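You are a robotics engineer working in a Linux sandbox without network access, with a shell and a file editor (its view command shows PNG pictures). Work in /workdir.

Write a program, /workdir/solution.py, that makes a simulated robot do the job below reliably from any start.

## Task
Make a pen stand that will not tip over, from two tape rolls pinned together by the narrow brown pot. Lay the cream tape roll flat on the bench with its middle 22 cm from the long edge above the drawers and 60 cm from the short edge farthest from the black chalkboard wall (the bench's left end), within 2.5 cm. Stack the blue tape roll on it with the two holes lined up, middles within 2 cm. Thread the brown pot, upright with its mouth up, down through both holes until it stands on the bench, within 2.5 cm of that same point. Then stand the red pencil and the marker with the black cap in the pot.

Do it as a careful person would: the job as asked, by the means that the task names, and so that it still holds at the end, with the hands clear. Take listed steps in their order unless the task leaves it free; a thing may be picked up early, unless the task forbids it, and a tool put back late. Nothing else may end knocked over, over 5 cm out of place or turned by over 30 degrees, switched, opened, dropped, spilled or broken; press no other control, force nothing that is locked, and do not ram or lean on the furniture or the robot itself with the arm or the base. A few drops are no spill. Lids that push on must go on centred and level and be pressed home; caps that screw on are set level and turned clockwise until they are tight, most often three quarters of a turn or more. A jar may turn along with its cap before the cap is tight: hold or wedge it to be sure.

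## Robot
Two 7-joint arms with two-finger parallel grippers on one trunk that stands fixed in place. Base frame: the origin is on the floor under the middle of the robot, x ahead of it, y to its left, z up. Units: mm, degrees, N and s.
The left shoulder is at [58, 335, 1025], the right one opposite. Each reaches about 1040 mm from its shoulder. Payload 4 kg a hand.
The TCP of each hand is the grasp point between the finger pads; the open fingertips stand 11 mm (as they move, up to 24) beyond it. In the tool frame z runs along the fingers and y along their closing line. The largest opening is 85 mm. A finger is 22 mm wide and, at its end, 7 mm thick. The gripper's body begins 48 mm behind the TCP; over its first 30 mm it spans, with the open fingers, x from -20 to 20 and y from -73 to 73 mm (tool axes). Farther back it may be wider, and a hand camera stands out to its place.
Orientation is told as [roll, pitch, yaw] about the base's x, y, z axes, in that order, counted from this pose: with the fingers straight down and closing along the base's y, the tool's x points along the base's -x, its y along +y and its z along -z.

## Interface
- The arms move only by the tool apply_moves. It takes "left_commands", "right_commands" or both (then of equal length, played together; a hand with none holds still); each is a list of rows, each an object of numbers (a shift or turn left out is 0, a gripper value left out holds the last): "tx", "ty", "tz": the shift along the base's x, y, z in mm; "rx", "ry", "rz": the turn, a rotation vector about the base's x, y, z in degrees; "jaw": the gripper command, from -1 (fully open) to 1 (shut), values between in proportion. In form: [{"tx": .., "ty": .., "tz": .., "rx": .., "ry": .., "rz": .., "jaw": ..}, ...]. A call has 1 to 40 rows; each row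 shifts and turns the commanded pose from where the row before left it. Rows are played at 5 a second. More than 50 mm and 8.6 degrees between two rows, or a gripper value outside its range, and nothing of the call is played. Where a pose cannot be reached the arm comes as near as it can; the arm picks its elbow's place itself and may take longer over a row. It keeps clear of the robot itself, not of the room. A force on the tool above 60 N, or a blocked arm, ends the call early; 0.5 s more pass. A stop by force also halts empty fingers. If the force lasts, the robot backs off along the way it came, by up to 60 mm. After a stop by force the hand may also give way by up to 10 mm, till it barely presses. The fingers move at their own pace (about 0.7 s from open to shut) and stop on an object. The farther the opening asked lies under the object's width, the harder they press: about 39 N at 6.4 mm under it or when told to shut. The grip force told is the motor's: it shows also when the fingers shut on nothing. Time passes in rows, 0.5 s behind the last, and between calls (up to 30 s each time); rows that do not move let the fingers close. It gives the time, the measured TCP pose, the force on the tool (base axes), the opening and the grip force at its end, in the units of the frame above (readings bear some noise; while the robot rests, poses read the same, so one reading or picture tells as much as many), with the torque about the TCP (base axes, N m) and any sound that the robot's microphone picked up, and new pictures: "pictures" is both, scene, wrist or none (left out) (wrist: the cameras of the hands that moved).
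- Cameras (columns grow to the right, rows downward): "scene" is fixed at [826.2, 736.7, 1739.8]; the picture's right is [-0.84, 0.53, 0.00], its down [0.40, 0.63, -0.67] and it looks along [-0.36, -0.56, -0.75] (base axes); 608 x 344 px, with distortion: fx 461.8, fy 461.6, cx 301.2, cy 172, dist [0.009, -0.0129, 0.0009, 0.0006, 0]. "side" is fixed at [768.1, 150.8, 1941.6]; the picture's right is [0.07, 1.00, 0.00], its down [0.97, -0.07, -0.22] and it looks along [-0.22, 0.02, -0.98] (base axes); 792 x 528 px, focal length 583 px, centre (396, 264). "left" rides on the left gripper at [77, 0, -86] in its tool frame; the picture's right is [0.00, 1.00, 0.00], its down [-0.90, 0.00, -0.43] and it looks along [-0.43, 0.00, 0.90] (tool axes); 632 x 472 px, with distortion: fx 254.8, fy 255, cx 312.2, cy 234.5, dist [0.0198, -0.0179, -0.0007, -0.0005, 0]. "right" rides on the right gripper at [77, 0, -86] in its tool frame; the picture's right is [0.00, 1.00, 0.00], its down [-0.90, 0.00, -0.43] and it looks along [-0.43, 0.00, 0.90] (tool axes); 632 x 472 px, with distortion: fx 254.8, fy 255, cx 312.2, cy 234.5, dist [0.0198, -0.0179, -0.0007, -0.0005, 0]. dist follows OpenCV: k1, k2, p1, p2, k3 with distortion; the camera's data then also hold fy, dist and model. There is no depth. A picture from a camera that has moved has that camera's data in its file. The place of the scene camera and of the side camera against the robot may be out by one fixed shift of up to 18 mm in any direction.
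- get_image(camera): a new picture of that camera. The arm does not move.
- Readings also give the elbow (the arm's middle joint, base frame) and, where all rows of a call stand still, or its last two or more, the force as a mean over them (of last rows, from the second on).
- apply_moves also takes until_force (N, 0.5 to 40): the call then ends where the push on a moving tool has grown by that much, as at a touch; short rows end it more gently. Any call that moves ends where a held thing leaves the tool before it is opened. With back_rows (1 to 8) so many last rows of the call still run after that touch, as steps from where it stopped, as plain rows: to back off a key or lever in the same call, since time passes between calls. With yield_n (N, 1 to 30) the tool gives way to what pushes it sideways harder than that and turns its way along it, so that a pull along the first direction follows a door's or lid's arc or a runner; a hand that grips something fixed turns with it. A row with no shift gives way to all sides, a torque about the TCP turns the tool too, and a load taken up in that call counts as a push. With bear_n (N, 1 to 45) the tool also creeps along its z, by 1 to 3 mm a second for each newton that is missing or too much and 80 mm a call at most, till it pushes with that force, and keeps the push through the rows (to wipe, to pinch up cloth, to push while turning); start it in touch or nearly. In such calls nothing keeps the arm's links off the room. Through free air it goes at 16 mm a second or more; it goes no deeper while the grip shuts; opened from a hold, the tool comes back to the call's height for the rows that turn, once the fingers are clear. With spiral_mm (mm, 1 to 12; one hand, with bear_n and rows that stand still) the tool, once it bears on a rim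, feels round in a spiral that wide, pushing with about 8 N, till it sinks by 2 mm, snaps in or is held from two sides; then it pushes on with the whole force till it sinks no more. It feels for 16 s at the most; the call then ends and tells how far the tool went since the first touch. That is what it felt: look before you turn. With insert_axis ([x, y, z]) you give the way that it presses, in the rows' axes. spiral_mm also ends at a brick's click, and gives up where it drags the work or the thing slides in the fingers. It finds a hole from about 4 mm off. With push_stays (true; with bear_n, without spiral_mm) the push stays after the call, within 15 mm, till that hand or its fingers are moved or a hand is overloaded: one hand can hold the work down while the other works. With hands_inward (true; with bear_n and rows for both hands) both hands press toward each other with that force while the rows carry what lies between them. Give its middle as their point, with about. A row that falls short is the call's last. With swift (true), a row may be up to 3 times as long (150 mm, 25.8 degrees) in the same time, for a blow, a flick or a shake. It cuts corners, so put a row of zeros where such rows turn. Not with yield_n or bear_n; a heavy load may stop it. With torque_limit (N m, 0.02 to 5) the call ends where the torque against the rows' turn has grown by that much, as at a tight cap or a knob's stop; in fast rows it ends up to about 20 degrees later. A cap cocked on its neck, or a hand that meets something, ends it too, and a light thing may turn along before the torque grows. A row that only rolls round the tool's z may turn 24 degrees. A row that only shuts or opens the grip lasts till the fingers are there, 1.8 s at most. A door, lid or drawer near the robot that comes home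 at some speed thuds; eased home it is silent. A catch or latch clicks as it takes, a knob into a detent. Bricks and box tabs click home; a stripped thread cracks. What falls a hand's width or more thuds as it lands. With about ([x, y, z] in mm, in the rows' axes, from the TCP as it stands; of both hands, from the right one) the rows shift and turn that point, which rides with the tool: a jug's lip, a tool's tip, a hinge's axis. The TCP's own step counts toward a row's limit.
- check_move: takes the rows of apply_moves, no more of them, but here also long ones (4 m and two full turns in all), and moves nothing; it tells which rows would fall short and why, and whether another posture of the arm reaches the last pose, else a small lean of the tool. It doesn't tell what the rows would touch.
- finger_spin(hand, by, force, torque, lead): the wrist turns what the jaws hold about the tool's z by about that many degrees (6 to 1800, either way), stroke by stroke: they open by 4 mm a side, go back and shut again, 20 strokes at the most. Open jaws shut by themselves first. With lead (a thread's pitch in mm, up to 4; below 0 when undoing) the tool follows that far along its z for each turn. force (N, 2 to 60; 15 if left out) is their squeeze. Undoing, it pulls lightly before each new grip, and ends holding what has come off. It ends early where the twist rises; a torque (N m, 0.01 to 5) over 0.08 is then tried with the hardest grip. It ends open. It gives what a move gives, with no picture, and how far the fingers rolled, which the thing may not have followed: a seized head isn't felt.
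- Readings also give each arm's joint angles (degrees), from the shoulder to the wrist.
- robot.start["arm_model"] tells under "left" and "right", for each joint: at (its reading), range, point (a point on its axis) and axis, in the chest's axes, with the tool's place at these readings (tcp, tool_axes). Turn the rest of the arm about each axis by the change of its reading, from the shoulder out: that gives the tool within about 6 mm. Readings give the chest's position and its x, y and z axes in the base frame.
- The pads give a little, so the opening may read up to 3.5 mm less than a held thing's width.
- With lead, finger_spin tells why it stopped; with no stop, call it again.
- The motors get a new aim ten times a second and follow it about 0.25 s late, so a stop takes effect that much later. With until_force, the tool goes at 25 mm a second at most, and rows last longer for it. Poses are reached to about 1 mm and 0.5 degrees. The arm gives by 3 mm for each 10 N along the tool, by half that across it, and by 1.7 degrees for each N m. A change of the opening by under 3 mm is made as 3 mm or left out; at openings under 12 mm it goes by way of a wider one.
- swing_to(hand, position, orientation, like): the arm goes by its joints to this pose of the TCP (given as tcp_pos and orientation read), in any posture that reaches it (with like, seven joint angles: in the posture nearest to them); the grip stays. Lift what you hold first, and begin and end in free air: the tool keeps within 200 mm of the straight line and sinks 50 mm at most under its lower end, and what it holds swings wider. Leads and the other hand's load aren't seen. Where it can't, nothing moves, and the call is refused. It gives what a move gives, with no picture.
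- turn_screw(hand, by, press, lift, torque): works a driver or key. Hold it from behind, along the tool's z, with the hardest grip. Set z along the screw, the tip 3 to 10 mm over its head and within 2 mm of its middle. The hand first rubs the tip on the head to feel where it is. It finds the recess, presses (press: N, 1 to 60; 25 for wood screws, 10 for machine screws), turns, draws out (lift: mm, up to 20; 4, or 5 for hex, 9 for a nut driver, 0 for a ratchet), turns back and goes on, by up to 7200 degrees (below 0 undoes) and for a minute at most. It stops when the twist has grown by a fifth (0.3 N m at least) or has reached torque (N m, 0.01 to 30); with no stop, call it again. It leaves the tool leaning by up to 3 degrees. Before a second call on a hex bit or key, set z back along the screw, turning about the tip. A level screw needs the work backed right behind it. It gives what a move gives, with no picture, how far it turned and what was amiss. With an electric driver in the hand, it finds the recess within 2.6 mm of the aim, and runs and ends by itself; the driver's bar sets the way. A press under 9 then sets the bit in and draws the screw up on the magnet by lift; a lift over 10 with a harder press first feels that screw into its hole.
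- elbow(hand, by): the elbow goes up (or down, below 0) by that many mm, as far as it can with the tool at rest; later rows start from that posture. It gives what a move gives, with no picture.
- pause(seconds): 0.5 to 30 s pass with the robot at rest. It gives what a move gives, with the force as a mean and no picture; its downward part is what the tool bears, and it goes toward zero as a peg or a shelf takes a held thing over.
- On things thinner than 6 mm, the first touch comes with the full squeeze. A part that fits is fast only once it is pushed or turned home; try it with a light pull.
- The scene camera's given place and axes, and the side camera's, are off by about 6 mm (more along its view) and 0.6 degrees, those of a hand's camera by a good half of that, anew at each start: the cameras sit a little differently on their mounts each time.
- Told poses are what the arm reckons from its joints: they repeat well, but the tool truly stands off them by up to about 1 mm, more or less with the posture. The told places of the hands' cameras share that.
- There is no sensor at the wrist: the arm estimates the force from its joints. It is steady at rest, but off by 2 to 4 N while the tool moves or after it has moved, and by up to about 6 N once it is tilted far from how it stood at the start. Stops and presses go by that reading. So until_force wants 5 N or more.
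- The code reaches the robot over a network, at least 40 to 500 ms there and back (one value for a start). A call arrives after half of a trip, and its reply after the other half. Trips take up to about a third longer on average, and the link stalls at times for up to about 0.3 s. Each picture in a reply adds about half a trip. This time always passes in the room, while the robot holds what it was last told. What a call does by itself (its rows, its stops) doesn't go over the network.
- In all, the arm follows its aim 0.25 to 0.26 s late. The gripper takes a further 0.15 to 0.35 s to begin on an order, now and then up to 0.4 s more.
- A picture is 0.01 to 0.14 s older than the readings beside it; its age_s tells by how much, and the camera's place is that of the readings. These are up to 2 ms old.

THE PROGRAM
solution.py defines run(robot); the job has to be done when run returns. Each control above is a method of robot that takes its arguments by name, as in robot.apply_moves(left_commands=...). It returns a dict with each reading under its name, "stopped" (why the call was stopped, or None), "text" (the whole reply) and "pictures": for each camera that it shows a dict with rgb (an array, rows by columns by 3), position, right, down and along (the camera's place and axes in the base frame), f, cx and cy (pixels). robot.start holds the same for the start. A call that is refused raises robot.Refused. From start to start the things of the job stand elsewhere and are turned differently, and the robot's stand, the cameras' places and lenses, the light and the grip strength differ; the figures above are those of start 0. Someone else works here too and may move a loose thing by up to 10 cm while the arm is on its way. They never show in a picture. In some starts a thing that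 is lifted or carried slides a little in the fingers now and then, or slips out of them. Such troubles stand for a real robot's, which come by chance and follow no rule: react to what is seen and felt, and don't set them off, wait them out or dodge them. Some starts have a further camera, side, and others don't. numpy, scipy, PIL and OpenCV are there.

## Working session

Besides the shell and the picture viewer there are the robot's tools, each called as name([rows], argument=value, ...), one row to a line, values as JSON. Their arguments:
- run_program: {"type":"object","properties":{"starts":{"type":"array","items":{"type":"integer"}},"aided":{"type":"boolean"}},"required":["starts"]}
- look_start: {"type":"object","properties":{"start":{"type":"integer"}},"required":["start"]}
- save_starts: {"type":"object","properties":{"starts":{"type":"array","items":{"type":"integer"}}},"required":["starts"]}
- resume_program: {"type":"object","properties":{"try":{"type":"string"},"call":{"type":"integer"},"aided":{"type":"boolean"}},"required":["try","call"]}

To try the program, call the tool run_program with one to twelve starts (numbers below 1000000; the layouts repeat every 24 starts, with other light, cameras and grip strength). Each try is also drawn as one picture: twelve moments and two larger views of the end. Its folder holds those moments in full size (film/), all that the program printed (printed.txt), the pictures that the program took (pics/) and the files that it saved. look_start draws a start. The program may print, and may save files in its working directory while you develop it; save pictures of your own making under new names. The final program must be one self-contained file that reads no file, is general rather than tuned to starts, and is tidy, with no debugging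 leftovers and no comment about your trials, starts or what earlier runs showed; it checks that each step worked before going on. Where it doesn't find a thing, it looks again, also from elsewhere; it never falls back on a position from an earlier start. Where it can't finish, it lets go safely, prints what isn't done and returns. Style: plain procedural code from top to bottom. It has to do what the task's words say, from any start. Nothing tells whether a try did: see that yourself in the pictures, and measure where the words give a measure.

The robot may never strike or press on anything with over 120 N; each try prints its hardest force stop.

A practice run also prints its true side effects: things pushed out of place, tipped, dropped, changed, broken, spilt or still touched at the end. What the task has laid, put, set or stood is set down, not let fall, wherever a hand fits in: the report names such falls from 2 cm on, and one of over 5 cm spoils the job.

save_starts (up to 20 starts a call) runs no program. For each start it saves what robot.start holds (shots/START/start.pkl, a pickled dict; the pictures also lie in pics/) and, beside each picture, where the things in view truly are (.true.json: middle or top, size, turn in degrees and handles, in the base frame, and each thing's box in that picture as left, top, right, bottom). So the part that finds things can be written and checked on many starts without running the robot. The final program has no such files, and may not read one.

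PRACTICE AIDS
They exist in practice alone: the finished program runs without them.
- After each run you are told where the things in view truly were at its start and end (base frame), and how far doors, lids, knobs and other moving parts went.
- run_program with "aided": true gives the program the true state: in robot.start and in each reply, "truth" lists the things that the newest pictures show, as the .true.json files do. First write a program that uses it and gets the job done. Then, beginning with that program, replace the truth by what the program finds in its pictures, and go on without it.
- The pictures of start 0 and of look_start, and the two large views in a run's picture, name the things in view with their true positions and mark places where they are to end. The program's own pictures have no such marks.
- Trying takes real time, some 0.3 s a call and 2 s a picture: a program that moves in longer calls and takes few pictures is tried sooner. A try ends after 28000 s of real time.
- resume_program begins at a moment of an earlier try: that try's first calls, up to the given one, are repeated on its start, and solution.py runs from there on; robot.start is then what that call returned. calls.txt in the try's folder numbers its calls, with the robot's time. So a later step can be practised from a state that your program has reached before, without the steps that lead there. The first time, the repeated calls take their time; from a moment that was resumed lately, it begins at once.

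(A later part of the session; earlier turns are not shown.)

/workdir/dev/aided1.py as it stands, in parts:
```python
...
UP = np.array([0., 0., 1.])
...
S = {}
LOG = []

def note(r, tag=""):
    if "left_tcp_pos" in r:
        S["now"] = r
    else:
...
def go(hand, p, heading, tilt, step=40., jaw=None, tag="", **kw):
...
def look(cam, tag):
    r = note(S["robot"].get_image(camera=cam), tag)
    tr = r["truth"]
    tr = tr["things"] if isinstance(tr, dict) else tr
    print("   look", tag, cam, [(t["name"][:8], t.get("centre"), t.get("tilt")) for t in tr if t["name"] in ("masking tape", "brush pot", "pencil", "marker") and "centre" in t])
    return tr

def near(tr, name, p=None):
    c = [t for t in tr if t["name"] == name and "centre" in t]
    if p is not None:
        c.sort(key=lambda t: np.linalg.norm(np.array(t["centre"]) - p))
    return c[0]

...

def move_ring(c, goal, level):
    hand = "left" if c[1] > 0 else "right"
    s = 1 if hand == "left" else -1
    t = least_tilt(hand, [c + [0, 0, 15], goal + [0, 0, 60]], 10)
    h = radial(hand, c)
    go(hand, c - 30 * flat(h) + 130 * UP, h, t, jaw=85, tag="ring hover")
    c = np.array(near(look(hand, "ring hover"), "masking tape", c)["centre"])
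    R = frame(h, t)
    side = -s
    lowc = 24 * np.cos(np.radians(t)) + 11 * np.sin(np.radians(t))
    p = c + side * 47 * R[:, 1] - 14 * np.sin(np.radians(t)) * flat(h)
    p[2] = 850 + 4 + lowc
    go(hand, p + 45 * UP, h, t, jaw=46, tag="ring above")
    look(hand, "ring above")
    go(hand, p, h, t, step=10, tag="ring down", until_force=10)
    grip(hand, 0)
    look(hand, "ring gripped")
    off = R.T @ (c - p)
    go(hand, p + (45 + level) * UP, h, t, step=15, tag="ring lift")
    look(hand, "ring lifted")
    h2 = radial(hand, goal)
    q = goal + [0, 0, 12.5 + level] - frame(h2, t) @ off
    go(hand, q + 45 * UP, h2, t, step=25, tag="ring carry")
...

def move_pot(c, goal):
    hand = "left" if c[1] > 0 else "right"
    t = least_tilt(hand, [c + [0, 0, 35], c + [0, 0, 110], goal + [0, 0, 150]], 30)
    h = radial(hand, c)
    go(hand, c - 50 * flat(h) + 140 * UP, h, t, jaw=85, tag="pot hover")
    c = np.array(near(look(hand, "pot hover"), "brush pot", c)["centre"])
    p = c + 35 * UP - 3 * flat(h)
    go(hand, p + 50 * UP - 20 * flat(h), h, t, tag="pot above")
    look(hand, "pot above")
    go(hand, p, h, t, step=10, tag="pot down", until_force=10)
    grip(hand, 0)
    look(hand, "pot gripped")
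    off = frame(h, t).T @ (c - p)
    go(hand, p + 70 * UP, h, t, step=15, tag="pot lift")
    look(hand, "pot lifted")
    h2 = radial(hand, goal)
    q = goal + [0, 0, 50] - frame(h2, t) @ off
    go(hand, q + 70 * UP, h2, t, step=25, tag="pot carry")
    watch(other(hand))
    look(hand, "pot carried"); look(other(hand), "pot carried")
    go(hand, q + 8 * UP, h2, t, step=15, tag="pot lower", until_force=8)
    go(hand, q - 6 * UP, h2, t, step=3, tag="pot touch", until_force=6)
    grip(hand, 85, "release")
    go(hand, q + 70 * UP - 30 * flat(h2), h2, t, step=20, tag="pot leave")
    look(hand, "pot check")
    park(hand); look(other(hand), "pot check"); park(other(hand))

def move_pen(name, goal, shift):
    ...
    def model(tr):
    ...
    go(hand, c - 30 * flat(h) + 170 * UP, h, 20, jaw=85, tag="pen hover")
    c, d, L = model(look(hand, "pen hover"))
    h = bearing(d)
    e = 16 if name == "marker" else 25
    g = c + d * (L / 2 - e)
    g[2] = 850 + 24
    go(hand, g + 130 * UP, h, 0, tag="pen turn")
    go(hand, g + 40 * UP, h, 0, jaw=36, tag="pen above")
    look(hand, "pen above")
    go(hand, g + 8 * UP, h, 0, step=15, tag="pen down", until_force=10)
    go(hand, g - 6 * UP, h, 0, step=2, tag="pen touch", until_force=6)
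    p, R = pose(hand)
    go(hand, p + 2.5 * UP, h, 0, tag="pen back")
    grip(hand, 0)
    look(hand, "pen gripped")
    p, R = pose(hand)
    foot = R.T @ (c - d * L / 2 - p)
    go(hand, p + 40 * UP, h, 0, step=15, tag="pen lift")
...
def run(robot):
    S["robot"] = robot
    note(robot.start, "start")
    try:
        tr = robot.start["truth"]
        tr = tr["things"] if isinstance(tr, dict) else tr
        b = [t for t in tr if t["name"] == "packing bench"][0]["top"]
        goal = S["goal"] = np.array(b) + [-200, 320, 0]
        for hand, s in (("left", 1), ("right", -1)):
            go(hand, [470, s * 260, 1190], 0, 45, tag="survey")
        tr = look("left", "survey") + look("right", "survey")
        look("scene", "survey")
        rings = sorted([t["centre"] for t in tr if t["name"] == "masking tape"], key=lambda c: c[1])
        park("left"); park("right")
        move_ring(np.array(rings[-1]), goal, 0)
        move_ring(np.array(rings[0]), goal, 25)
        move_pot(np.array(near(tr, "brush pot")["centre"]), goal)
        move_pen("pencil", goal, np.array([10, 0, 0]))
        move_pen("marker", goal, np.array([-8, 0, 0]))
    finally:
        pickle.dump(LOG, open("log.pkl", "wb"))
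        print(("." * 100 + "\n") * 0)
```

run_program(starts=[1,2,3,4,5,6], aided=true)

```text
start 1: the program ran to its end; ended at 189 s after 122 calls; force stops 0; side effects: none; picture: runs/005_start1/film.png
truly, at the start (base frame, mm): masking tape middle [540.0, 76.0, 862.0], turned -87.0 degrees; packing bench top [812.0, -320.0, 850.0], turned -90.0 degrees; masking tape middle [676.0, -197.0, 862.0], turned -74.0 degrees; brush pot middle [727.0, -3.0, 900.0], turned -54.0 degrees; pencil middle [427.0, 190.0, 854.0], turned 63.0 degrees; brush pot top [727.0, -3.0, 854.0], turned -54.0 degrees; marker middle [482.0, -86.0, 858.0], turned -90.0 degrees; marker cap middle [482.0, -32.0, 858.0], turned -90.0 degrees; left bench drawer middle [599.0, 227.0, 730.0], slid to 0.0 (shut 0.0, open 360.0)
truly, at the end (base frame, mm): masking tape middle [612.0, 1.0, 862.0], turned -90.0 degrees; packing bench top [812.0, -320.0, 850.0], turned -90.0 degrees; masking tape middle [610.0, 4.0, 887.0], turned -57.0 degrees; brush pot middle [710.0, -97.0, 900.0], turned -53.0 degrees; pencil middle [587.0, 28.0, 901.0], turned 147.0 degrees; brush pot top [710.0, -97.0, 854.0], turned -53.0 degrees; marker middle [604.0, 1.0, 914.0], turned 31.0 degrees; marker cap middle [604.0, 1.0, 968.0], turned 31.0 degrees; middle bench drawer middle [599.0, -320.0, 730.0], slid to 0.0 (shut 0.0, open 360.0); left bench drawer middle [599.0, 227.0, 730.0], slid to 0.0 (shut 0.0, open 360.0)
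truly, parts that move: left bench drawer slides from 0 (shut) to 360 (open) mm: 0 at the start, 0 to 0 on the way, 0 at the end; middle bench drawer slides from 0 (shut) to 360 (open) mm: 0 at the start, 0 to 0 on the way, 0 at the end
.0], 0), ('pencil', [585.0, 20.0, 902.0], 143), ('marker', [482.0, -86.0, 899.0], 90)]
pen lift2 right t 160.4 err [ 0.2 -0.6 -0.1] ang 0.2 F [-0.3, 2.1, 0.1] w 15.6 32.1 J [30.5, 30.3, -8.9, 70.0, 4.8, 80.1, 51.1] None
pen turn2 right t 162.8 err [-0.4  0.6 -0.3] ang 0.4 F [-1.2, 1.2, -1.1] w 15.6 31.4 J [34.1, 8.9, -1.4, 99.2, -0.2, 41.7, 0.4] None
pen upright right t 165.4 err [ 0.7 -0.8  1. ] ang 0.2 F [0.6, -0.4, -1.7] w 15.6 31.7 J [28.0, 28.2, -4.0, 130.9, -0.5, -69.2, 2.3] None
watch left t 168.6 err [0.2 1.3 0.9] ang 0.2 F [-2.2, -1.2, -1.7] w 85.2 0.0 J [-68.4, 69.7, -91.4, 128.8, 70.6, -1.4, 2.3] None
   look pen upright right [('masking ', [612.0, 1.0, 862.0], 0), ('masking ', [613.0, 0.0, 887.0], 0), ('brush po', [710.0, -97.0, 900.0], 0), ('pencil', [585.0, 20.0, 902.0], 143), ('marker', [604.0, 1.0, 1045.0], 0)]
   look pen upright left [('masking ', [612.0, 1.0, 862.0], 0), ('masking ', [613.0, 0.0, 887.0], 0), ('brush po', [710.0, -97.0, 900.0], 0), ('pencil', [585.0, 20.0, 902.0], 143), ('marker', [604.0, 1.0, 1045.0], 0)]
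pen lower right t 174.1 err [-0.9  0.2  0.4] ang 0.1 F [0.7, 1.3, 0.8] w 15.6 31.6 J [28.7, 49.1, -3.4, 132.5, 0.3, -91.6, 2.8] None
   look pen in left [('masking ', [612.0, 1.0, 862.0], 0), ('masking ', [610.0, 4.0, 887.0], 0), ('brush po', [710.0, -97.0, 900.0], 0), ('pencil', [585.0, 26.0, 901.0], 120), ('marker', [603.0, 0.0, 929.0], 0)]
pen touch right t 177.3 err [0.7 0.7 3.4] ang 0.3 F [0.4, 0.1, 2.2] w 15.6 32.0 J [28.7, 52.1, -3.3, 131.7, 0.5, -94.1, 2.8] stopped in row 10 (right hand): the force on the tool changed by as much as was asked; the commanded pose now lies on the row's line, as far along as the tool got
release right t 178.5 F [0.6, -0.9, 1.0] w 40.5 0.1 None
pen leave right t 180.1 err [-0.4 -0.5 -0.5] ang 0.2 F [0.8, 0.7, -0.4] w 40.5 0.0 J [28.5, 54.5, -3.5, 144.5, 0.7, -108.6, 3.1] None
pen leave2 right t 182.5 err [-0.6  0.6  0.6] ang 0.5 F [0.5, -1.5, -1.3] w 40.5 0.1 J [0.0, 7.1, -34.5, 123.1, -28.6, -10.4, 30.5] None
   look pen check left [('masking ', [612.0, 1.0, 862.0], 0), ('masking ', [610.0, 4.0, 887.0], 0), ('brush po', [710.0, -97.0, 900.0], 0), ('pencil', [587.0, 28.0, 901.0], 121), ('marker', [604.0, 1.0, 914.0], 0)]
park right t 185.9 err [ 0.  -0.3  0. ] ang 0.4 F [-0.5, 1.9, -0.7] w 85.2 0.1 J [-47.6, -11.7, -27.0, 107.1, -24.0, 65.4, 47.5] None
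park left t 188.5 err [ 0.1 -0.4  0. ] ang 0.3 F [0.7, -0.9, 0.2] w 85.2 0.0 J [-93.9, 33.0, -123.6, 106.4, 32.4, 68.4, -13.0] None

start 2: the program ran to its end; ended at 176 s after 122 calls; force stops 0; side effects: none; picture: runs/005_start2/film.png
truly, at the start (base frame, mm): masking tape middle [679.0, 165.0, 862.0], turned 87.0 degrees; packing bench top [862.0, -270.0, 850.0], turned -90.0 degrees; masking tape middle [630.0, -133.0, 862.0], turned -173.0 degrees; brush pot middle [797.0, 67.0, 900.0], turned 6.0 degrees; pencil middle [577.0, 326.0, 854.0], turned 7.0 degrees; brush pot top [797.0, 67.0, 854.0], turned 6.0 degrees; marker middle [532.0, -36.0, 858.0], turned -90.0 degrees; marker cap middle [533.0, 18.0, 858.0], turned -90.0 degrees; middle bench drawer middle [649.0, -270.0, 730.0], slid to 0.0 (shut 0.0, open 360.0)
truly, at the end (base frame, mm): masking tape middle [663.0, 51.0, 862.0], turned 76.0 degrees; packing bench top [862.0, -270.0, 850.0], turned -90.0 degrees; masking tape middle [662.0, 49.0, 887.0], turned -159.0 degrees; brush pot middle [662.0, 49.0, 900.0], turned 0.0 degrees; pencil middle [671.0, 49.0, 940.0], turned 175.0 degrees; brush pot top [662.0, 49.0, 854.0], turned 0.0 degrees; marker middle [654.0, 50.0, 918.0], turned 33.0 degrees; marker cap middle [654.0, 50.0, 972.0], turned 33.0 degrees; middle bench drawer middle [649.0, -270.0, 730.0], slid to 0.0 (shut 0.0, open 360.0); left bench drawer middle [649.0, 277.0, 730.0], slid to 0.0 (shut 0.0, open 360.0)
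truly, parts that move: middle bench drawer slides from 0 (shut) to 360 (open) mm: 0 at the start, 0 to 0 on the way, 0 at the end; left bench drawer slides from 0 (shut) to 360 (open) mm: 0 at the start, 0 to 0 on the way, 0 at the end; desk fan speed dial turns from 0 (shut) to 120 (open) degrees: 0 at the start, 0 to 0 on the way, 0 at the end
.0, 49.0, 940.0], 90), ('marker', [532.0, -36.0, 898.0], 90)]
pen lift2 right t 147.4 err [ 0.1 -0.1 -0.3] ang 0.1 F [-1.2, -0.5, -1.2] w 15.7 32.8 J [21.8, 45.7, -39.7, 49.6, 27.3, 91.9, 37.9] None
pen turn2 right t 150.0 err [-0.3 -0.1  0.1] ang 0.3 F [0.6, -1.2, -1.9] w 15.7 32.2 J [13.4, 21.3, -33.3, 86.2, 19.5, 46.6, -14.5] None
pen upright right t 152.9 err [-0.   0.3  0.8] ang 0.4 F [-1.3, 0.6, -0.8] w 15.7 32.9 J [52.6, 34.5, 28.0, 119.2, 4.3, -61.2, -17.6] None
watch left t 155.5 err [ 0.6 -0.3  0. ] ang 0.2 F [-1.1, 3.8, 0.3] w 84.8 0.2 J [-69.2, 79.7, -97.2, 119.3, 46.6, 13.0, 31.6] None
   look pen upright right [('masking ', [663.0, 51.0, 862.0], 0), ('masking ', [662.0, 49.0, 887.0], 0), ('brush po', [662.0, 49.0, 900.0], 0), ('pencil', [671.0, 49.0, 940.0], 90), ('marker', [654.0, 50.0, 1043.0], 1)]
   look pen upright left [('masking ', [663.0, 51.0, 862.0], 0), ('masking ', [662.0, 49.0, 887.0], 0), ('brush po', [662.0, 49.0, 900.0], 0), ('pencil', [671.0, 49.0, 940.0], 90), ('marker', [654.0, 50.0, 1043.0], 1)]
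pen lower right t 161.6 err [-1.1  0.4  1.6] ang 0.3 F [0.1, -0.2, 0.2] w 15.7 33.0 J [50.5, 52.0, 24.7, 120.5, -2.5, -79.1, -18.7] None
   look pen in left [('masking ', [663.0, 51.0, 862.0], 0), ('masking ', [662.0, 49.0, 887.0], 0), ('brush po', [662.0, 49.0, 900.0], 0), ('pencil', [671.0, 49.0, 940.0], 90), ('marker', [653.0, 51.0, 930.0], 0)]
pen touch right t 164.1 err [-0.1  0.1  7.8] ang 0.3 F [-0.5, -0.1, 1.8] w 15.7 32.6 J [49.6, 54.1, 24.1, 120.1, -2.2, -81.2, -19.0] stopped in row 9 (right hand): the force on the tool changed by as much as was asked; the commanded pose now lies on the row's line, as far along as the tool got
release right t 165.4 F [-0.3, 0.3, 0.1] w 40.3 0.1 None
pen leave right t 167.0 err [-0.3  0.   0. ] ang 0.2 F [-0.5, 1.1, 0.1] w 40.3 0.1 J [49.9, 52.9, 23.4, 133.1, -2.4, -92.6, -18.4] None
pen leave2 right t 169.9 err [-0.6  1.1 -1.9] ang 0.4 F [-2.1, 0.2, -0.4] w 40.3 0.1 J [46.7, 13.2, 16.8, 113.8, 28.0, -7.9, -29.9] None
   look pen check left [('masking ', [663.0, 51.0, 862.0], 0), ('masking ', [662.0, 49.0, 887.0], 0), ('brush po', [662.0, 49.0, 900.0], 0), ('pencil', [671.0, 49.0, 940.0], 90), ('marker', [654.0, 50.0, 918.0], 0)]
park right t 173.5 err [ 0.1 -0.7  0.5] ang 0.4 F [-2.1, -1.1, -0.9] w 84.8 0.1 J [-86.4, 18.7, -104.5, 100.0, 14.2, 60.1, 8.5] None
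park left t 176.3 err [-0.3  0.2 -0.3] ang 0.2 F [0.7, 0.6, -0.1] w 84.8 0.0 J [-96.2, 23.1, -106.3, 100.1, 21.5, 61.8, 1.3] None

start 3: the program ran to its end; ended at 226 s after 122 calls; force stops 0; side effects: none; picture: runs/005_start3/film.png
truly, at the start (base frame, mm): masking tape middle [692.0, 186.0, 862.0], turned -91.0 degrees; packing bench top [812.0, -320.0, 850.0], turned -90.0 degrees; masking tape middle [571.0, -136.0, 862.0], turned -174.0 degrees; brush pot middle [753.0, 13.0, 900.0], turned -165.0 degrees; pencil middle [409.0, 32.0, 854.0], turned -98.0 degrees; brush pot top [753.0, 13.0, 854.0], turned -165.0 degrees; marker middle [483.0, -86.0, 858.0], turned -90.0 degrees; marker cap middle [483.0, -32.0, 858.0], turned -90.0 degrees; middle bench drawer middle [599.0, -320.0, 730.0], slid to 0.0 (shut 0.0, open 360.0)
truly, at the end (base frame, mm): masking tape middle [612.0, 2.0, 862.0], turned -111.0 degrees; packing bench top [812.0, -320.0, 850.0], turned -90.0 degrees; masking tape middle [613.0, -1.0, 887.0], turned -164.0 degrees; brush pot middle [612.0, -1.0, 900.0], turned -172.0 degrees; pencil middle [599.0, -14.0, 936.0], turned -157.0 degrees; brush pot top [612.0, -1.0, 854.0], turned -172.0 degrees; marker middle [603.0, 1.0, 918.0], turned 27.0 degrees; marker cap middle [603.0, 1.0, 972.0], turned 27.0 degrees; middle bench drawer middle [599.0, -320.0, 730.0], slid to 0.0 (shut 0.0, open 360.0); left bench drawer middle [599.0, 227.0, 730.0], slid to 0.0 (shut 0.0, open 360.0)
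truly, parts that move: middle bench drawer slides from 0 (shut) to 360 (open) mm: 0 at the start, 0 to 0 on the way, 0 at the end; left bench drawer slides from 0 (shut) to 360 (open) mm: 0 at the start, 0 to 0 on the way, 0 at the end; desk fan speed dial turns from 0 (shut) to 120 (open) degrees: 0 at the start, 0 to 0 on the way, 0 at the end; desk fan vanes turns from 0 (shut) to 180 (open) degrees: 0 at the start, 0 to 0 on the way, 0 at the end
9 J [7.3, 41.4, -59.1, 68.6, 34.6, 87.5, 29.4] None
pen turn2 right t 193.9 err [-1.  -1.1  0.8] ang 0.3 F [-0.7, 0.6, 0.6] w 15.6 31.1 J [-8.5, 15.3, -54.9, 98.0, 22.8, 44.4, -18.5] None
pen upright right t 198.1 err [ 0.4 -0.3  0.3] ang 0.3 F [1.6, 3.1, -1.0] w 15.6 30.7 J [34.8, 27.9, 5.0, 131.3, 0.8, -68.9, -2.7] None
watch left t 201.3 err [ 0.1 -0.   0. ] ang 0.4 F [-0.5, 0.7, 0.6] w 85.3 0.1 J [-12.4, 24.8, 9.1, 130.8, -96.8, 79.6, 154.7] None
   look pen upright right [('masking ', [612.0, 2.0, 862.0], 0), ('masking ', [613.0, -1.0, 887.0], 0), ('brush po', [612.0, -1.0, 900.0], 0), ('pencil', [600.0, -15.0, 936.0], 102), ('marker', [604.0, -1.0, 1043.0], 1)]
   look pen upright left [('masking ', [612.0, 2.0, 862.0], 0), ('masking ', [613.0, -1.0, 887.0], 0), ('brush po', [612.0, -1.0, 900.0], 0), ('pencil', [600.0, -15.0, 936.0], 102), ('marker', [604.0, -1.0, 1043.0], 1)]
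pen lower right t 206.5 err [-0.7 -0.2 46.2] ang 0.1 F [0.9, 2.7, -0.3] w 15.6 30.6 J [34.2, 40.7, 4.3, 133.2, 0.2, -83.9, -2.7] stopped in row 6 (right hand): the force on the tool changed by as much as was asked; the commanded pose now lies on the row's line, as far along as the tool got
   look pen in left [('masking ', [612.0, 2.0, 862.0], 0), ('masking ', [613.0, -1.0, 887.0], 0), ('brush po', [612.0, -1.0, 900.0], 0), ('pencil', [602.0, -16.0, 937.0], 102), ('marker', [603.0, -1.0, 975.0], 0)]
pen touch right t 208.6 err [-0.6 -0.1 64.2] ang 0.1 F [0.5, 3.0, -1.2] w 15.6 30.4 J [34.2, 40.7, 4.2, 133.1, 0.2, -83.9, -2.7] stopped in row 4 (right hand): the force on the tool changed by as much as was asked; the commanded pose now lies on the row's line, as far along as the tool got
release right t 210.3 F [0.6, 3.1, -1.6] w 40.3 0.1 None
pen leave right t 213.7 err [-0.3  0.5  0.6] ang 0.2 F [0.9, 2.8, -2.1] w 40.3 0.1 J [10.4, 44.8, -28.3, 145.0, -0.1, -96.0, 19.6] None
pen leave2 right t 217.2 err [ 0.9  0.  -1.5] ang 0.5 F [0.7, 1.3, -1.6] w 40.3 0.0 J [-3.9, 1.0, -34.5, 115.9, -11.6, 3.2, 12.1] None
   look pen check left [('masking ', [612.0, 2.0, 862.0], 0), ('masking ', [613.0, -1.0, 887.0], 0), ('brush po', [612.0, -1.0, 900.0], 0), ('pencil', [599.0, -14.0, 936.0], 105), ('marker', [603.0, 1.0, 918.0], 0)]
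park right t 222.2 err [ 0.6 -1.1  0.6] ang 0.4 F [-0.1, 0.4, -1.2] w 84.8 0.0 J [-22.7, -10.6, -8.0, 107.4, -17.9, 63.2, 40.5] None
park left t 225.4 err [0.  1.  0.2] ang 0.2 F [2.1, -0.6, -1.6] w 85.3 0.0 J [-31.6, -10.7, -15.2, 107.2, -19.6, 64.0, 42.8] None

start 4: the program ran to its end; ended at 184 s after 122 calls; force stops 0; side effects: none; picture: runs/005_start4/film.png
truly, at the start (base frame, mm): masking tape middle [779.0, 207.0, 862.0], turned 53.0 degrees; packing bench top [862.0, -270.0, 850.0], turned -90.0 degrees; masking tape middle [647.0, -127.0, 862.0], turned 18.0 degrees; brush pot middle [858.0, -48.0, 900.0], turned -38.0 degrees; pencil middle [496.0, 239.0, 854.0], turned 68.0 degrees; brush pot top [858.0, -48.0, 854.0], turned -38.0 degrees; marker middle [532.0, -36.0, 858.0], turned -90.0 degrees; marker cap middle [533.0, 18.0, 858.0], turned -90.0 degrees; left bench drawer middle [649.0, 277.0, 730.0], slid to 0.0 (shut 0.0, open 360.0); middle bench drawer middle [649.0, -270.0, 730.0], slid to 0.0 (shut 0.0, open 360.0)
truly, at the end (base frame, mm): masking tape middle [663.0, 51.0, 862.0], turned 37.0 degrees; packing bench top [862.0, -270.0, 850.0], turned -90.0 degrees; masking tape middle [662.0, 50.0, 887.0], turned 31.0 degrees; brush pot middle [663.0, 49.0, 900.0], turned -26.0 degrees; pencil middle [683.0, 48.0, 939.0], turned -2.0 degrees; brush pot top [663.0, 49.0, 854.0], turned -26.0 degrees; marker middle [654.0, 50.0, 918.0], turned 33.0 degrees; marker cap middle [654.0, 50.0, 972.0], turned 33.0 degrees; middle bench drawer middle [649.0, -270.0, 730.0], slid to 0.0 (shut 0.0, open 360.0); left bench drawer middle [649.0, 277.0, 730.0], slid to 0.0 (shut 0.0, open 360.0)
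truly, parts that move: left bench drawer slides from 0 (shut) to 360 (open) mm: 0 at the start, 0 to 0 on the way, 0 at the end; middle bench drawer slides from 0 (shut) to 360 (open) mm: 0 at the start, 0 to 0 on the way, 0 at the end; desk fan speed dial turns from 0 (shut) to 120 (open) degrees: 0 at the start, 0 to 0 on the way, 0 at the end; desk fan vanes turns from 0 (shut) to 180 (open) degrees: 0 at the start, 0 to 0 on the way, 0 at the end
0, 49.0, 940.0], 90), ('marker', [533.0, -36.0, 899.0], 90)]
pen lift2 right t 156.8 err [-0.3  0.  -0.1] ang 0.1 F [-0.2, -1.3, -1.5] w 15.6 38.1 J [26.7, 43.2, -25.2, 49.8, 17.0, 90.0, 43.3] None
pen turn2 right t 159.1 err [-0.1 -0.1  0.8] ang 0.5 F [0.0, -1.8, -1.0] w 15.6 37.8 J [24.2, 19.2, -16.7, 86.3, 8.4, 45.4, -6.3] None
pen upright right t 161.7 err [-0.8  0.3  0.4] ang 0.9 F [-1.1, -2.7, -1.1] w 15.6 38.0 J [45.6, 33.6, 17.5, 119.0, 1.3, -61.7, -9.5] None
watch left t 164.3 err [-0.3  0.2 -0.5] ang 0.0 F [-0.5, -2.1, 0.5] w 85.2 0.1 J [-69.3, 80.5, -97.8, 119.6, 50.2, 13.5, 28.1] None
   look pen upright right [('masking ', [663.0, 51.0, 862.0], 0), ('masking ', [662.0, 50.0, 887.0], 0), ('brush po', [663.0, 49.0, 900.0], 0), ('pencil', [669.0, 49.0, 940.0], 90), ('marker', [655.0, 49.0, 1043.0], 1)]
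   look pen upright left [('masking ', [663.0, 51.0, 862.0], 0), ('masking ', [662.0, 50.0, 887.0], 0), ('brush po', [663.0, 49.0, 900.0], 0), ('pencil', [669.0, 49.0, 940.0], 90), ('marker', [655.0, 49.0, 1043.0], 1)]
pen lower right t 169.7 err [-0.4  0.1 -0.3] ang 0.3 F [-1.2, -2.2, -0.9] w 15.6 37.3 J [43.2, 50.7, 15.4, 120.0, -0.5, -79.5, -12.1] None
   look pen in left [('masking ', [663.0, 51.0, 862.0], 0), ('masking ', [662.0, 50.0, 887.0], 0), ('brush po', [663.0, 49.0, 900.0], 0), ('pencil', [681.0, 49.0, 940.0], 82), ('marker', [654.0, 50.0, 928.0], 0)]
pen touch right t 172.3 err [0.  0.7 7.7] ang 0.2 F [-0.9, -1.8, 0.2] w 15.6 37.3 J [43.4, 52.4, 15.0, 119.7, -1.8, -80.9, -11.6] stopped in row 9 (right hand): the force on the tool changed by as much as was asked; the commanded pose now lies on the row's line, as far along as the tool got
release right t 173.7 F [-0.7, -1.6, -1.2] w 40.3 0.0 None
pen leave right t 175.2 err [-0.3 -0.1  0. ] ang 0.1 F [0.1, -3.3, -1.5] w 40.3 0.0 J [43.3, 51.7, 14.4, 132.7, -1.9, -93.2, -11.3] None
pen leave2 right t 178.1 err [-0.1  0.5 -0.4] ang 0.4 F [0.2, -2.3, -0.4] w 40.3 0.0 J [37.3, 13.1, 6.2, 113.1, 18.4, -6.7, -18.7] None
   look pen check left [('masking ', [663.0, 51.0, 862.0], 0), ('masking ', [662.0, 50.0, 887.0], 0), ('brush po', [663.0, 49.0, 900.0], 0), ('pencil', [683.0, 48.0, 939.0], 80), ('marker', [654.0, 50.0, 918.0], 0)]
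park right t 181.9 err [ 0.8  0.6 -0.2] ang 0.3 F [-0.8, -0.7, 0.8] w 85.2 0.1 J [-44.3, -2.9, -39.3, 100.2, -16.8, 61.6, 37.7] None
park left t 184.4 err [ 0.3 -0.5 -0.5] ang 0.1 F [0.5, -1.0, 1.7] w 85.2 0.0 J [-94.7, 24.5, -106.9, 100.1, 23.9, 62.5, -1.3] None

start 5: the program ran to its end; ended at 196 s after 122 calls; force stops 0; side effects: brush pot tipped; picture: runs/005_start5/film.png
truly, at the start (base frame, mm): masking tape middle [689.0, 71.0, 862.0], turned -150.0 degrees; packing bench top [912.0, -320.0, 850.0], turned -90.0 degrees; masking tape middle [790.0, -225.0, 862.0], turned -21.0 degrees; brush pot middle [924.0, -79.0, 900.0], turned 172.0 degrees; pencil middle [597.0, 368.0, 854.0], turned 37.0 degrees; brush pot top [924.0, -79.0, 854.0], turned 172.0 degrees; marker middle [582.0, -86.0, 858.0], turned -90.0 degrees; marker cap middle [582.0, -32.0, 858.0], turned -90.0 degrees
truly, at the end (base frame, mm): masking tape middle [693.0, 28.0, 862.0], turned -153.0 degrees; packing bench top [912.0, -320.0, 850.0], turned -90.0 degrees; masking tape middle [836.0, -279.0, 862.0], turned -15.0 degrees; brush pot middle [677.0, 40.0, 896.0], turned -167.0 degrees; pencil middle [796.0, -99.0, 854.0], turned -56.0 degrees; brush pot top [702.0, 9.0, 874.0], turned -167.0 degrees; marker middle [635.0, -70.0, 858.0], turned 60.0 degrees; marker cap middle [589.0, -43.0, 858.0], turned 60.0 degrees; middle bench drawer middle [699.0, -320.0, 730.0], slid to 0.0 (shut 0.0, open 360.0); left bench drawer middle [699.0, 227.0, 730.0], slid to 0.0 (shut 0.0, open 360.0)
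truly, parts that move: left bench drawer slides from 0 (shut) to 360 (open) mm: 0 at the start, 0 to 0 on the way, 0 at the end; middle bench drawer slides from 0 (shut) to 360 (open) mm: 0 at the start, 0 to 0 on the way, 0 at the end
52.8, 44.9, 38.4, 96.7, 42.2] None
pen turn2 right t 170.3 err [ 0.6  0.6 -0.9] ang 0.4 F [-0.7, 0.6, -0.4] w 15.7 42.1 J [0.3, 26.4, -46.0, 83.5, 30.2, 49.6, -22.3] None
pen upright right t 174.2 err [-0.4 -0.8  0.4] ang 0.2 F [-0.8, -0.8, 1.7] w 15.7 41.9 J [37.6, 34.4, 14.6, 115.7, 1.7, -59.3, -8.8] None
watch left t 177.2 err [-0.5  0.1  0. ] ang 0.2 F [0.7, -2.9, -0.8] w 85.3 0.2 J [-56.7, 64.6, -76.8, 105.1, -41.1, 22.0, 114.2] None
   look pen upright right [('masking ', [693.0, 27.0, 862.0], 0), ('masking ', [836.0, -279.0, 862.0], 0), ('brush po', [678.0, 40.0, 896.0], 60), ('pencil', [796.0, -99.0, 854.0], 54), ('marker', [702.0, 1.0, 1044.0], 0)]
   look pen upright left [('masking ', [693.0, 27.0, 862.0], 0), ('masking ', [836.0, -279.0, 862.0], 0), ('brush po', [678.0, 40.0, 896.0], 60), ('pencil', [796.0, -99.0, 854.0], 54), ('marker', [702.0, 1.0, 1044.0], 0)]
pen lower right t 182.3 err [ 0.6 -1.  40.4] ang 0.2 F [1.4, -0.4, 2.6] w 15.7 41.6 J [36.4, 45.0, 13.1, 116.9, -0.1, -71.2, -9.0] stopped in row 6 (right hand): the force on the tool changed by as much as was asked; the commanded pose now lies on the row's line, as far along as the tool got
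   look pen in left [('masking ', [693.0, 28.0, 862.0], 0), ('masking ', [836.0, -279.0, 862.0], 0), ('brush po', [677.0, 40.0, 896.0], 60), ('pencil', [796.0, -99.0, 854.0], 54), ('marker', [704.0, 0.0, 969.0], 1)]
pen touch right t 184.4 err [ 0.1 -0.6 58.5] ang 0.4 F [1.3, -0.4, 3.1] w 15.7 41.5 J [36.4, 45.2, 13.0, 117.0, -0.3, -71.7, -8.9] stopped in row 4 (right hand): the force on the tool changed by as much as was asked; the commanded pose now lies on the row's line, as far along as the tool got
release right t 185.9 F [-0.1, -0.1, 3.2] w 40.3 0.0 None
pen leave right t 187.7 err [-0.6 -0.5  0.2] ang 0.2 F [0.1, -0.2, 3.9] w 40.3 0.0 J [36.4, 42.1, 12.3, 130.2, -0.3, -81.4, -8.3] None
pen leave2 right t 190.2 err [ 0.1 -0.2  0.5] ang 0.4 F [-0.6, -0.5, 0.7] w 40.3 0.1 J [22.1, 11.7, -5.9, 104.0, 15.6, 4.3, -14.6] None
   look pen check left [('masking ', [693.0, 28.0, 862.0], 0), ('masking ', [836.0, -279.0, 862.0], 0), ('brush po', [677.0, 40.0, 896.0], 60), ('pencil', [796.0, -99.0, 854.0], 54), ('marker', [635.0, -70.0, 858.0], 90)]
park right t 193.2 err [ 0.8  0.2 -1. ] ang 0.3 F [-0.3, 0.6, 0.4] w 84.7 0.1 J [-21.7, 3.6, -14.5, 94.8, -12.1, 60.0, 31.8] None
park left t 196.0 err [ 0.3 -0.2  0.2] ang 0.4 F [1.2, -2.6, 0.0] w 85.3 0.1 J [-46.1, 5.0, -41.0, 94.4, -9.1, 59.3, 29.3] None

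start 6: the program ran to its end; ended at 198 s after 122 calls; force stops 0; side effects: none; picture: runs/005_start6/film.png
truly, at the start (base frame, mm): masking tape middle [794.0, 40.0, 862.0], turned -70.0 degrees; packing bench top [912.0, -370.0, 850.0], turned -90.0 degrees; masking tape middle [705.0, -246.0, 862.0], turned -124.0 degrees; brush pot middle [869.0, -173.0, 900.0], turned 162.0 degrees; pencil middle [582.0, 98.0, 854.0], turned 106.0 degrees; brush pot top [869.0, -173.0, 854.0], turned 162.0 degrees; marker middle [582.0, -136.0, 858.0], turned -90.0 degrees; marker cap middle [582.0, -82.0, 858.0], turned -90.0 degrees; left bench drawer middle [699.0, 177.0, 730.0], slid to 0.0 (shut 0.0, open 360.0)
truly, at the end (base frame, mm): masking tape middle [712.0, -48.0, 862.0], turned -81.0 degrees; packing bench top [912.0, -370.0, 850.0], turned -90.0 degrees; masking tape middle [712.0, -51.0, 887.0], turned -107.0 degrees; brush pot middle [712.0, -50.0, 900.0], turned 174.0 degrees; pencil middle [729.0, -63.0, 939.0], turned 116.0 degrees; brush pot top [712.0, -50.0, 854.0], turned 174.0 degrees; marker middle [704.0, -50.0, 918.0], turned 24.0 degrees; marker cap middle [704.0, -50.0, 972.0], turned 24.0 degrees; middle bench drawer middle [699.0, -370.0, 730.0], slid to 0.0 (shut 0.0, open 360.0); left bench drawer middle [699.0, 177.0, 730.0], slid to 0.0 (shut 0.0, open 360.0)
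truly, parts that move: left bench drawer slides from 0 (shut) to 360 (open) mm: 0 at the start, 0 to 0 on the way, 0 at the end; middle bench drawer slides from 0 (shut) to 360 (open) mm: 0 at the start, 0 to 0 on the way, 0 at the end; desk fan speed dial turns from 0 (shut) to 120 (open) degrees: 0 at the start, 0 to 0 on the way, 0 at the end
0], 81), ('marker', [582.0, -135.0, 898.0], 90)]
pen lift2 right t 165.8 err [-0.6  0.1 -0.5] ang 0.6 F [1.5, 0.5, -2.1] w 15.6 28.1 J [5.1, 48.4, -55.6, 52.6, 37.7, 93.8, 44.2] None
pen turn2 right t 168.5 err [ 0.7 -1.  -0.2] ang 0.3 F [0.9, 0.6, -1.5] w 15.6 27.6 J [-6.6, 23.4, -47.0, 87.4, 28.1, 48.4, -21.3] None
pen upright right t 172.4 err [-0.   1.   0.1] ang 0.2 F [0.1, 0.6, -1.0] w 15.6 27.2 J [54.0, 38.8, 43.8, 120.2, 6.3, -63.3, -28.4] None
watch left t 175.2 err [ 0.1 -0.  -0.1] ang 0.2 F [0.9, -0.8, -1.8] w 85.2 0.0 J [-49.7, 64.7, -75.2, 101.2, -41.0, 22.7, 113.3] None
   look pen upright right [('masking ', [712.0, -48.0, 862.0], 0), ('masking ', [712.0, -51.0, 887.0], 0), ('brush po', [712.0, -50.0, 900.0], 0), ('pencil', [729.0, -63.0, 939.0], 81), ('marker', [704.0, -50.0, 1044.0], 0)]
   look pen upright left [('masking ', [712.0, -48.0, 862.0], 0), ('masking ', [712.0, -51.0, 887.0], 0), ('brush po', [712.0, -50.0, 900.0], 0), ('pencil', [729.0, -63.0, 939.0], 81), ('marker', [704.0, -50.0, 1044.0], 0)]
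pen lower right t 181.2 err [ 0.1  0.6 -0.2] ang 0.2 F [1.2, 1.0, -0.8] w 15.6 27.8 J [50.1, 56.3, 38.4, 121.2, -2.4, -79.4, -30.5] None
   look pen in left [('masking ', [712.0, -48.0, 862.0], 0), ('masking ', [712.0, -51.0, 887.0], 0), ('brush po', [712.0, -50.0, 900.0], 0), ('pencil', [729.0, -63.0, 939.0], 81), ('marker', [704.0, -51.0, 929.0], 0)]
pen touch right t 184.0 err [ 0.3 -0.3  7.7] ang 0.2 F [0.1, 0.5, -1.5] w 15.6 27.9 J [49.5, 57.7, 37.5, 121.0, -3.3, -80.6, -30.7] stopped in row 9 (right hand): the force on the tool changed by as much as was asked; the commanded pose now lies on the row's line, as far along as the tool got
release right t 185.3 F [0.2, 0.9, -2.6] w 40.8 0.0 None
pen leave right t 187.0 err [-0.   0.4 -0.3] ang 0.2 F [0.2, 0.9, -1.6] w 40.8 0.0 J [50.3, 57.4, 37.2, 133.8, -4.0, -92.8, -31.1] None
pen leave2 right t 190.1 err [-0.4 -0.4 -1.3] ang 0.2 F [0.9, 1.0, -1.7] w 40.8 0.1 J [54.6, 14.3, 38.5, 114.4, 57.2, -12.0, -60.9] None
   look pen check left [('masking ', [712.0, -48.0, 862.0], 0), ('masking ', [712.0, -51.0, 887.0], 0), ('brush po', [712.0, -50.0, 900.0], 0), ('pencil', [729.0, -63.0, 939.0], 81), ('marker', [704.0, -50.0, 918.0], 0)]
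park right t 195.2 err [ 1.3 -0.4  2.2] ang 0.3 F [-0.3, 0.1, -1.4] w 84.8 0.1 J [51.3, 4.5, 71.8, 96.1, 159.8, -62.2, -139.7] None
park left t 198.0 err [ 0.2 -0.5  0.1] ang 0.2 F [0.5, 1.4, 0.2] w 85.2 0.0 J [-35.9, 5.3, -37.5, 93.9, -8.7, 59.4, 28.8] None
```

```bash
cd /workdir; cat > dev/track.py <<'E'
import pickle, sys, numpy as np
from scipy.spatial.transform import Rotation as Rot
L=pickle.load(open(sys.argv[1]+'/log.pkl','rb'))
last={}
for k,(tag,r) in enumerate(L):
    if 'taken' not in r: 
        if r['stopped'] and 'as much as was asked' not in r['stopped']: print(k,tag,r['time'],'STOP',r['stopped'][:150])
        ex=[a for a in r if 'sound' in a or 'hear' in a or 'reach' in a]
        if ex: print(k,tag,r['time'],[(a,r[a]) for a in ex])
        continue
    rd=r['readings']
    for t in r['truth']:
        if t['name'] in ('masking tape','brush pot','pencil','marker') and 'centre' in t:
            c=np.array(t['centre']); n=t['name']
            if n=='masking tape':
                cands=[a for a in last if a.startswith('tape')]
                d=[np.linalg.norm(last[a]-c) for a in cands]
                n='tape%d'%len(cands) if len(cands)<2 and (not d or min(d)>5) else cands[int(np.argmin(d))]
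            held=None
            for h in ('left','right'):
                R=Rot.from_euler('xyz',rd[h+'_orientation'],degrees=True).as_matrix()@np.diag([-1,1,-1])
                rel=R.T@(c-rd[h+'_tcp_pos'])
                if rd[h+'_finger_force']>10 and np.linalg.norm(rel)<90 and n[:3] in {'rin':'tap','pot':'bru','pen':'pen mar'}.get(tag[:3],''): held=(h,np.round(rel),rd[h+'_gripper_width'])
            if held: print(k,tag,rd['time'],n,'held',held,'tilt',t['tilt'])
            elif n in last and np.linalg.norm(last[n]-c)>5 and (len(sys.argv)>2): print(k,tag,rd['time'],n,'moved',last[n],'->',c,t['tilt'])
            last[n]=c
E
python3 dev/track.py runs/005_start1 1 | head -30; echo; python3 dev/track.py runs/005_start5 1 | head -40; grep -n "pot hover\|pot above\|pot down\|pot grip" runs/005_start1/printed.txt | cut -c1-220
```

```text
14 ring gripped 24.4 tape0 held ('left', array([-1., 46., 17.]), 19.5) tilt 0
16 ring lifted 25.7 tape0 held ('left', array([-0., 46., 17.]), 19.5) tilt 0
18 ring carried 27.5 tape0 held ('left', array([-1., 46., 17.]), 19.5) tilt 0
24 ring check 35.2 tape0 moved [613.   1. 907.] -> [612.   1. 862.] 0
32 ring gripped 46.3 tape1 held ('right', array([ -0., -46.,  16.]), 19.5) tilt 0
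34 ring lifted 48.1 tape1 held ('right', array([  1., -46.,  16.]), 19.5) tilt 0
36 ring carried 51.0 tape0 held ('right', array([ -0., -46.,  16.]), 19.5) tilt 1
42 ring check 58.8 tape0 moved [612.  -1. 934.] -> [612.   1. 862.] 0
42 ring check 58.8 tape0 moved [612.   1. 862.] -> [613.   0. 887.] 0
45 pot hover 64.5 tape0 moved [613.   0. 887.] -> [612.   1. 862.] 0
45 pot hover 64.5 tape0 moved [612.   1. 862.] -> [613.   0. 887.] 0
47 pot above 65.6 tape0 moved [613.   0. 887.] -> [612.   1. 862.] 0
47 pot above 65.6 tape0 moved [612.   1. 862.] -> [613.   0. 887.] 0
47 pot above 65.6 brush pot moved [727.  -3. 900.] -> [715. -66. 900.] 0
50 pot gripped 70.8 tape0 moved [613.   0. 887.] -> [612.   1. 862.] 0
50 pot gripped 70.8 tape0 moved [612.   1. 862.] -> [613.   0. 887.] 0
50 pot gripped 70.8 brush pot moved [715. -66. 900.] -> [710. -97. 900.] 0
52 pot lifted 72.6 tape0 moved [613.   0. 887.] -> [612.   1. 862.] 0
52 pot lifted 72.6 tape0 moved [612.   1. 862.] -> [613.   0. 887.] 0
55 pot carried 77.2 tape0 moved [613.   0. 887.] -> [612.   1. 862.] 0
55 pot carried 77.2 tape0 moved [612.   1. 862.] -> [613.   0. 887.] 0
56 pot carried 77.2 tape0 moved [613.   0. 887.] -> [612.   1. 862.] 0
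56 pot carried 77.2 tape0 moved [612.   1. 862.] -> [613.   0. 887.] 0
61 pot check 85.7 tape0 moved [613.   0. 887.] -> [612.   1. 862.] 0
61 pot check 85.7 tape0 moved [612.   1. 862.] -> [613.   0. 887.] 0
63 pot check 89.2 tape0 moved [613.   0. 887.] -> [612.   1. 862.] 0
63 pot check 89.2 tape0 moved [612.   1. 862.] -> [613.   0. 887.] 0
65 pen far 92.1 tape0 moved [613.   0. 887.] -> [612.   1. 862.] 0
65 pen far 92.1 tape0 moved [612.   1. 862.] -> [613.   0. 887.] 0
66 pen far 92.1 tape0 moved [613.   0. 887.] -> [612.   1. 862.] 0

14 ring gripped 27.0 tape0 held ('left', array([ 0., 45., 18.]), 19.1) tilt 0
16 ring lifted 28.8 tape0 held ('left', array([ 0., 46., 19.]), 19.1) tilt 0
18 ring carried 30.7 tape0 held ('left', array([ 0., 46., 19.]), 19.1) tilt 0
24 ring check 39.3 tape0 moved [714.   0. 907.] -> [713.   1. 862.] 0
29 ring above 46.8 tape1 moved [ 790. -225.  862.] -> [ 829. -259.  862.] 0
32 ring gripped 51.2 tape1 held ('right', array([30., 13., 48.]), 0.0) tilt 0
33 ring lift 52.6 STOP stopped in row 3 (right hand): the held thing left the tool; the commanded pose is now the measured one
34 ring lifted 52.6 tape1 held ('right', array([24., 13., 70.]), 0.0) tilt 0
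42 ring check 64.1 tape0 moved [713.   1. 862.] -> [703.  20. 862.] 0
50 pot gripped 77.6 brush pot held ('right', array([-25.,  -1.,  25.]), 58.9) tilt 0
52 pot lifted 79.9 brush pot held ('right', array([-25.,   0.,  24.]), 58.9) tilt 0
55 pot carried 86.2 brush pot held ('right', array([-25.,   0.,  25.]), 58.9) tilt 0
56 pot carried 86.2 brush pot held ('right', array([-25.,   0.,  25.]), 58.9) tilt 0
61 pot check 94.3 tape0 moved [703.  20. 862.] -> [693.  27. 862.] 0
61 pot check 94.3 brush pot moved [713.   0. 970.] -> [678.  40. 896.] 60
76 pen gripped 115.3 pencil held ('left', array([-61.,   0.,  21.]), 6.7) tilt 13
78 pen lifted 117.1 pencil held ('left', array([-60.,  -0.,  21.]), 6.7) tilt 14
83 pen upright 127.1 pencil held ('left', array([-61.,  -0.,  21.]), 6.7) tilt 89
84 pen upright 127.1 pencil held ('left', array([-61.,  -0.,  21.]), 6.7) tilt 89
86 pen in 133.4 pencil held ('left', array([-61.,  -0.,  21.]), 6.7) tilt 90
91 pen check 141.5 pencil moved [724.   0. 961.] -> [796. -99. 854.] 54
105 pen gripped 164.2 marker held ('right', array([-58.,   1.,  17.]), 15.7) tilt 90
107 pen lifted 166.0 marker held ('right', array([-57.,   1.,  17.]), 15.7) tilt 90
112 pen upright 177.2 marker held ('right', array([-57.,  -1.,  17.]), 15.7) tilt 0
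113 pen upright 177.2 marker held ('right', array([-57.,  -1.,  17.]), 15.7) tilt 0
115 pen in 182.3 marker held ('right', array([-58.,   0.,  17.]), 15.7) tilt 1
120 pen check 190.2 marker moved [704.   0. 969.] -> [635. -70. 858.] 90
44:pot hover right t 64.5 err [0.2 0.3 0.6] ang 0.3 F [-0.5, -0.4, -0.7] w 85.2 0.0 J [29.3, 33.3, 6.4, 69.1, -6.1, 47.9, 4.4] None
45:   look pot hover right [('masking ', [612.0, 1.0, 862.0], 0), ('masking ', [613.0, 0.0, 887.0], 0), ('brush po', [727.0, -3.0, 900.0], 0), ('pencil', [427.0, 190.0, 854.0], 0), ('marker', [482.0, -86.0, 858.0], 90)]
46:pot above right t 65.6 err [ 0.  -0.9  0.1] ang 0.2 F [-0.3, 1.1, -0.8] w 85.2 0.0 J [29.0, 39.2, 6.0, 68.9, -6.2, 42.2, 4.6] None
47:   look pot above right [('masking ', [612.0, 1.0, 862.0], 0), ('masking ', [613.0, 0.0, 887.0], 0), ('brush po', [715.0, -66.0, 900.0], 0), ('pencil', [427.0, 190.0, 854.0], 0), ('marker', [482.0, -86.0, 858.0], 90)]
48:pot down right t 68.5 err [-0.3  0.6 -1.2] ang 0.4 F [-1.4, 0.0, 0.6] w 85.2 0.0 J [28.3, 44.5, 5.0, 68.5, -6.9, 37.2, 5.1] None
50:   look pot gripped right [('masking ', [612.0, 1.0, 862.0], 0), ('masking ', [613.0, 0.0, 887.0], 0), ('brush po', [710.0, -97.0, 900.0], 0), ('pencil', [427.0, 190.0, 854.0], 0), ('marker', [482.0, -86.0, 858.0], 90
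```

```bash
cd /workdir; python3 - <<'E'
s=open('/workdir/dev/aided1.py').read()
s=s.replace('''LOG = []
''','''LOG = []
OUT = []
def print(*a):
    OUT.append(" ".join(map(str, a)))
''')
s=s.replace('''        print(("." * 100 + "\\n") * 0)''','''        open("out.txt", "w").write("\\n".join(OUT))''')
s=s.replace('''def move_ring(c, goal, level):
    hand = "left" if c[1] > 0 else "right"
''','''def move_ring(c, goal, level, hand=None):
    hand = hand or ("left" if c[1] > 0 else "right")
''')
s=s.replace('''    look(hand, "ring above")
''','''    c2 = np.array(near(look(hand, "ring above"), "masking tape", c)["centre"])
    if np.linalg.norm(c2 - c) > 2:
        for k in range(3):
            c2 = np.array(near(look(hand, "ring moving"), "masking tape", c)["centre"])
        return move_ring(c2, goal, level, hand)
''')
s=s.replace('''def move_pot(c, goal):
    hand = "left" if c[1] > 0 else "right"
''','''def move_pot(c, goal, hand=None):
    hand = hand or ("left" if c[1] > 0 else "right")
''')
s=s.replace('''    look(hand, "pot above")
''','''    c2 = np.array(near(look(hand, "pot above"), "brush pot", c)["centre"])
    if np.linalg.norm(c2 - c) > 2:
        for k in range(3):
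            c2 = np.array(near(look(hand, "pot moving"), "brush pot", c)["centre"])
        return move_pot(c2, goal, hand)
''')
s=s.replace('''    look(hand, "pen above")
''','''    if np.linalg.norm(model(look(hand, "pen above"))[0] - c) > 2:
        for k in range(3):
            look(hand, "pen moving")
        go(hand, g + 150 * UP, h, 0, tag="pen again")
        return move_pen(name, goal, shift)
''')
open('/workdir/solution.py','w').write(s)
E
cp solution.py dev/aided2.py
cat > dev/track.py <<'E'
import pickle, sys, numpy as np
from scipy.spatial.transform import Rotation as Rot
for run in sys.argv[1:]:
  L=pickle.load(open(run+'/log.pkl','rb'))
  print('==',run)
  ref=None
  for k,(tag,r) in enumerate(L):
    if 'taken' not in r: 
        if r['stopped'] and 'as much as was asked' not in r['stopped']: print(k,tag,r['time'],'STOP',r['stopped'][:100])
        ex=[a for a in r if 'sound' in a or 'hear' in a or 'reach' in a]
        if ex: print(k,tag,r['time'],[(a,r[a]) for a in ex])
        continue
    rd=r['readings']
    if 'moving' in tag: print(k,tag,[(t['name'],t['centre']) for t in r['truth'] if t['name'][:3] in {'rin':'mas','pot':'bru','pen':'pen mar'}[tag[:3]] and 'centre' in t])
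    if 'gripped' in tag: ref=None
    for h in ('left','right'):
        if rd[h+'_finger_force']<10: continue
        R=Rot.from_euler('xyz',rd[h+'_orientation'],degrees=True).as_matrix()@np.diag([-1,1,-1])
        c=[(np.linalg.norm(np.array(t['centre'])-rd[h+'_tcp_pos']),i) for i,t in enumerate(r['truth']) if t['name'] in {'rin':['masking tape'],'pot':['brush pot'],'pen':['pencil','marker']}.get(tag[:3],[]) and 'centre' in t]
        if not c: continue
        t=r['truth'][min(c)[1]]
        rel=R.T@(np.array(t['centre'])-rd[h+'_tcp_pos'])
        if ref is None: ref=rel; w0=rd[h+'_gripper_width']
        if np.linalg.norm(rel-ref)>2.5: print(k,tag,rd['time'],t['name'],'rel',np.round(ref),'->',np.round(rel),'tilt',t['tilt'],'w',w0,rd[h+'_gripper_width'],rd[h+'_finger_force'], t['centre'])
E
python3 dev/track.py runs/005_start{2,3,4,6}
```

```text
== runs/005_start2
115 pen in 161.6 pencil rel [-58.   0.  17.] -> [-48.  11.  32.] tilt 90 w 15.7 15.7 33.0 [671.0, 49.0, 940.0]
== runs/005_start3
== runs/005_start4
== runs/005_start6
```

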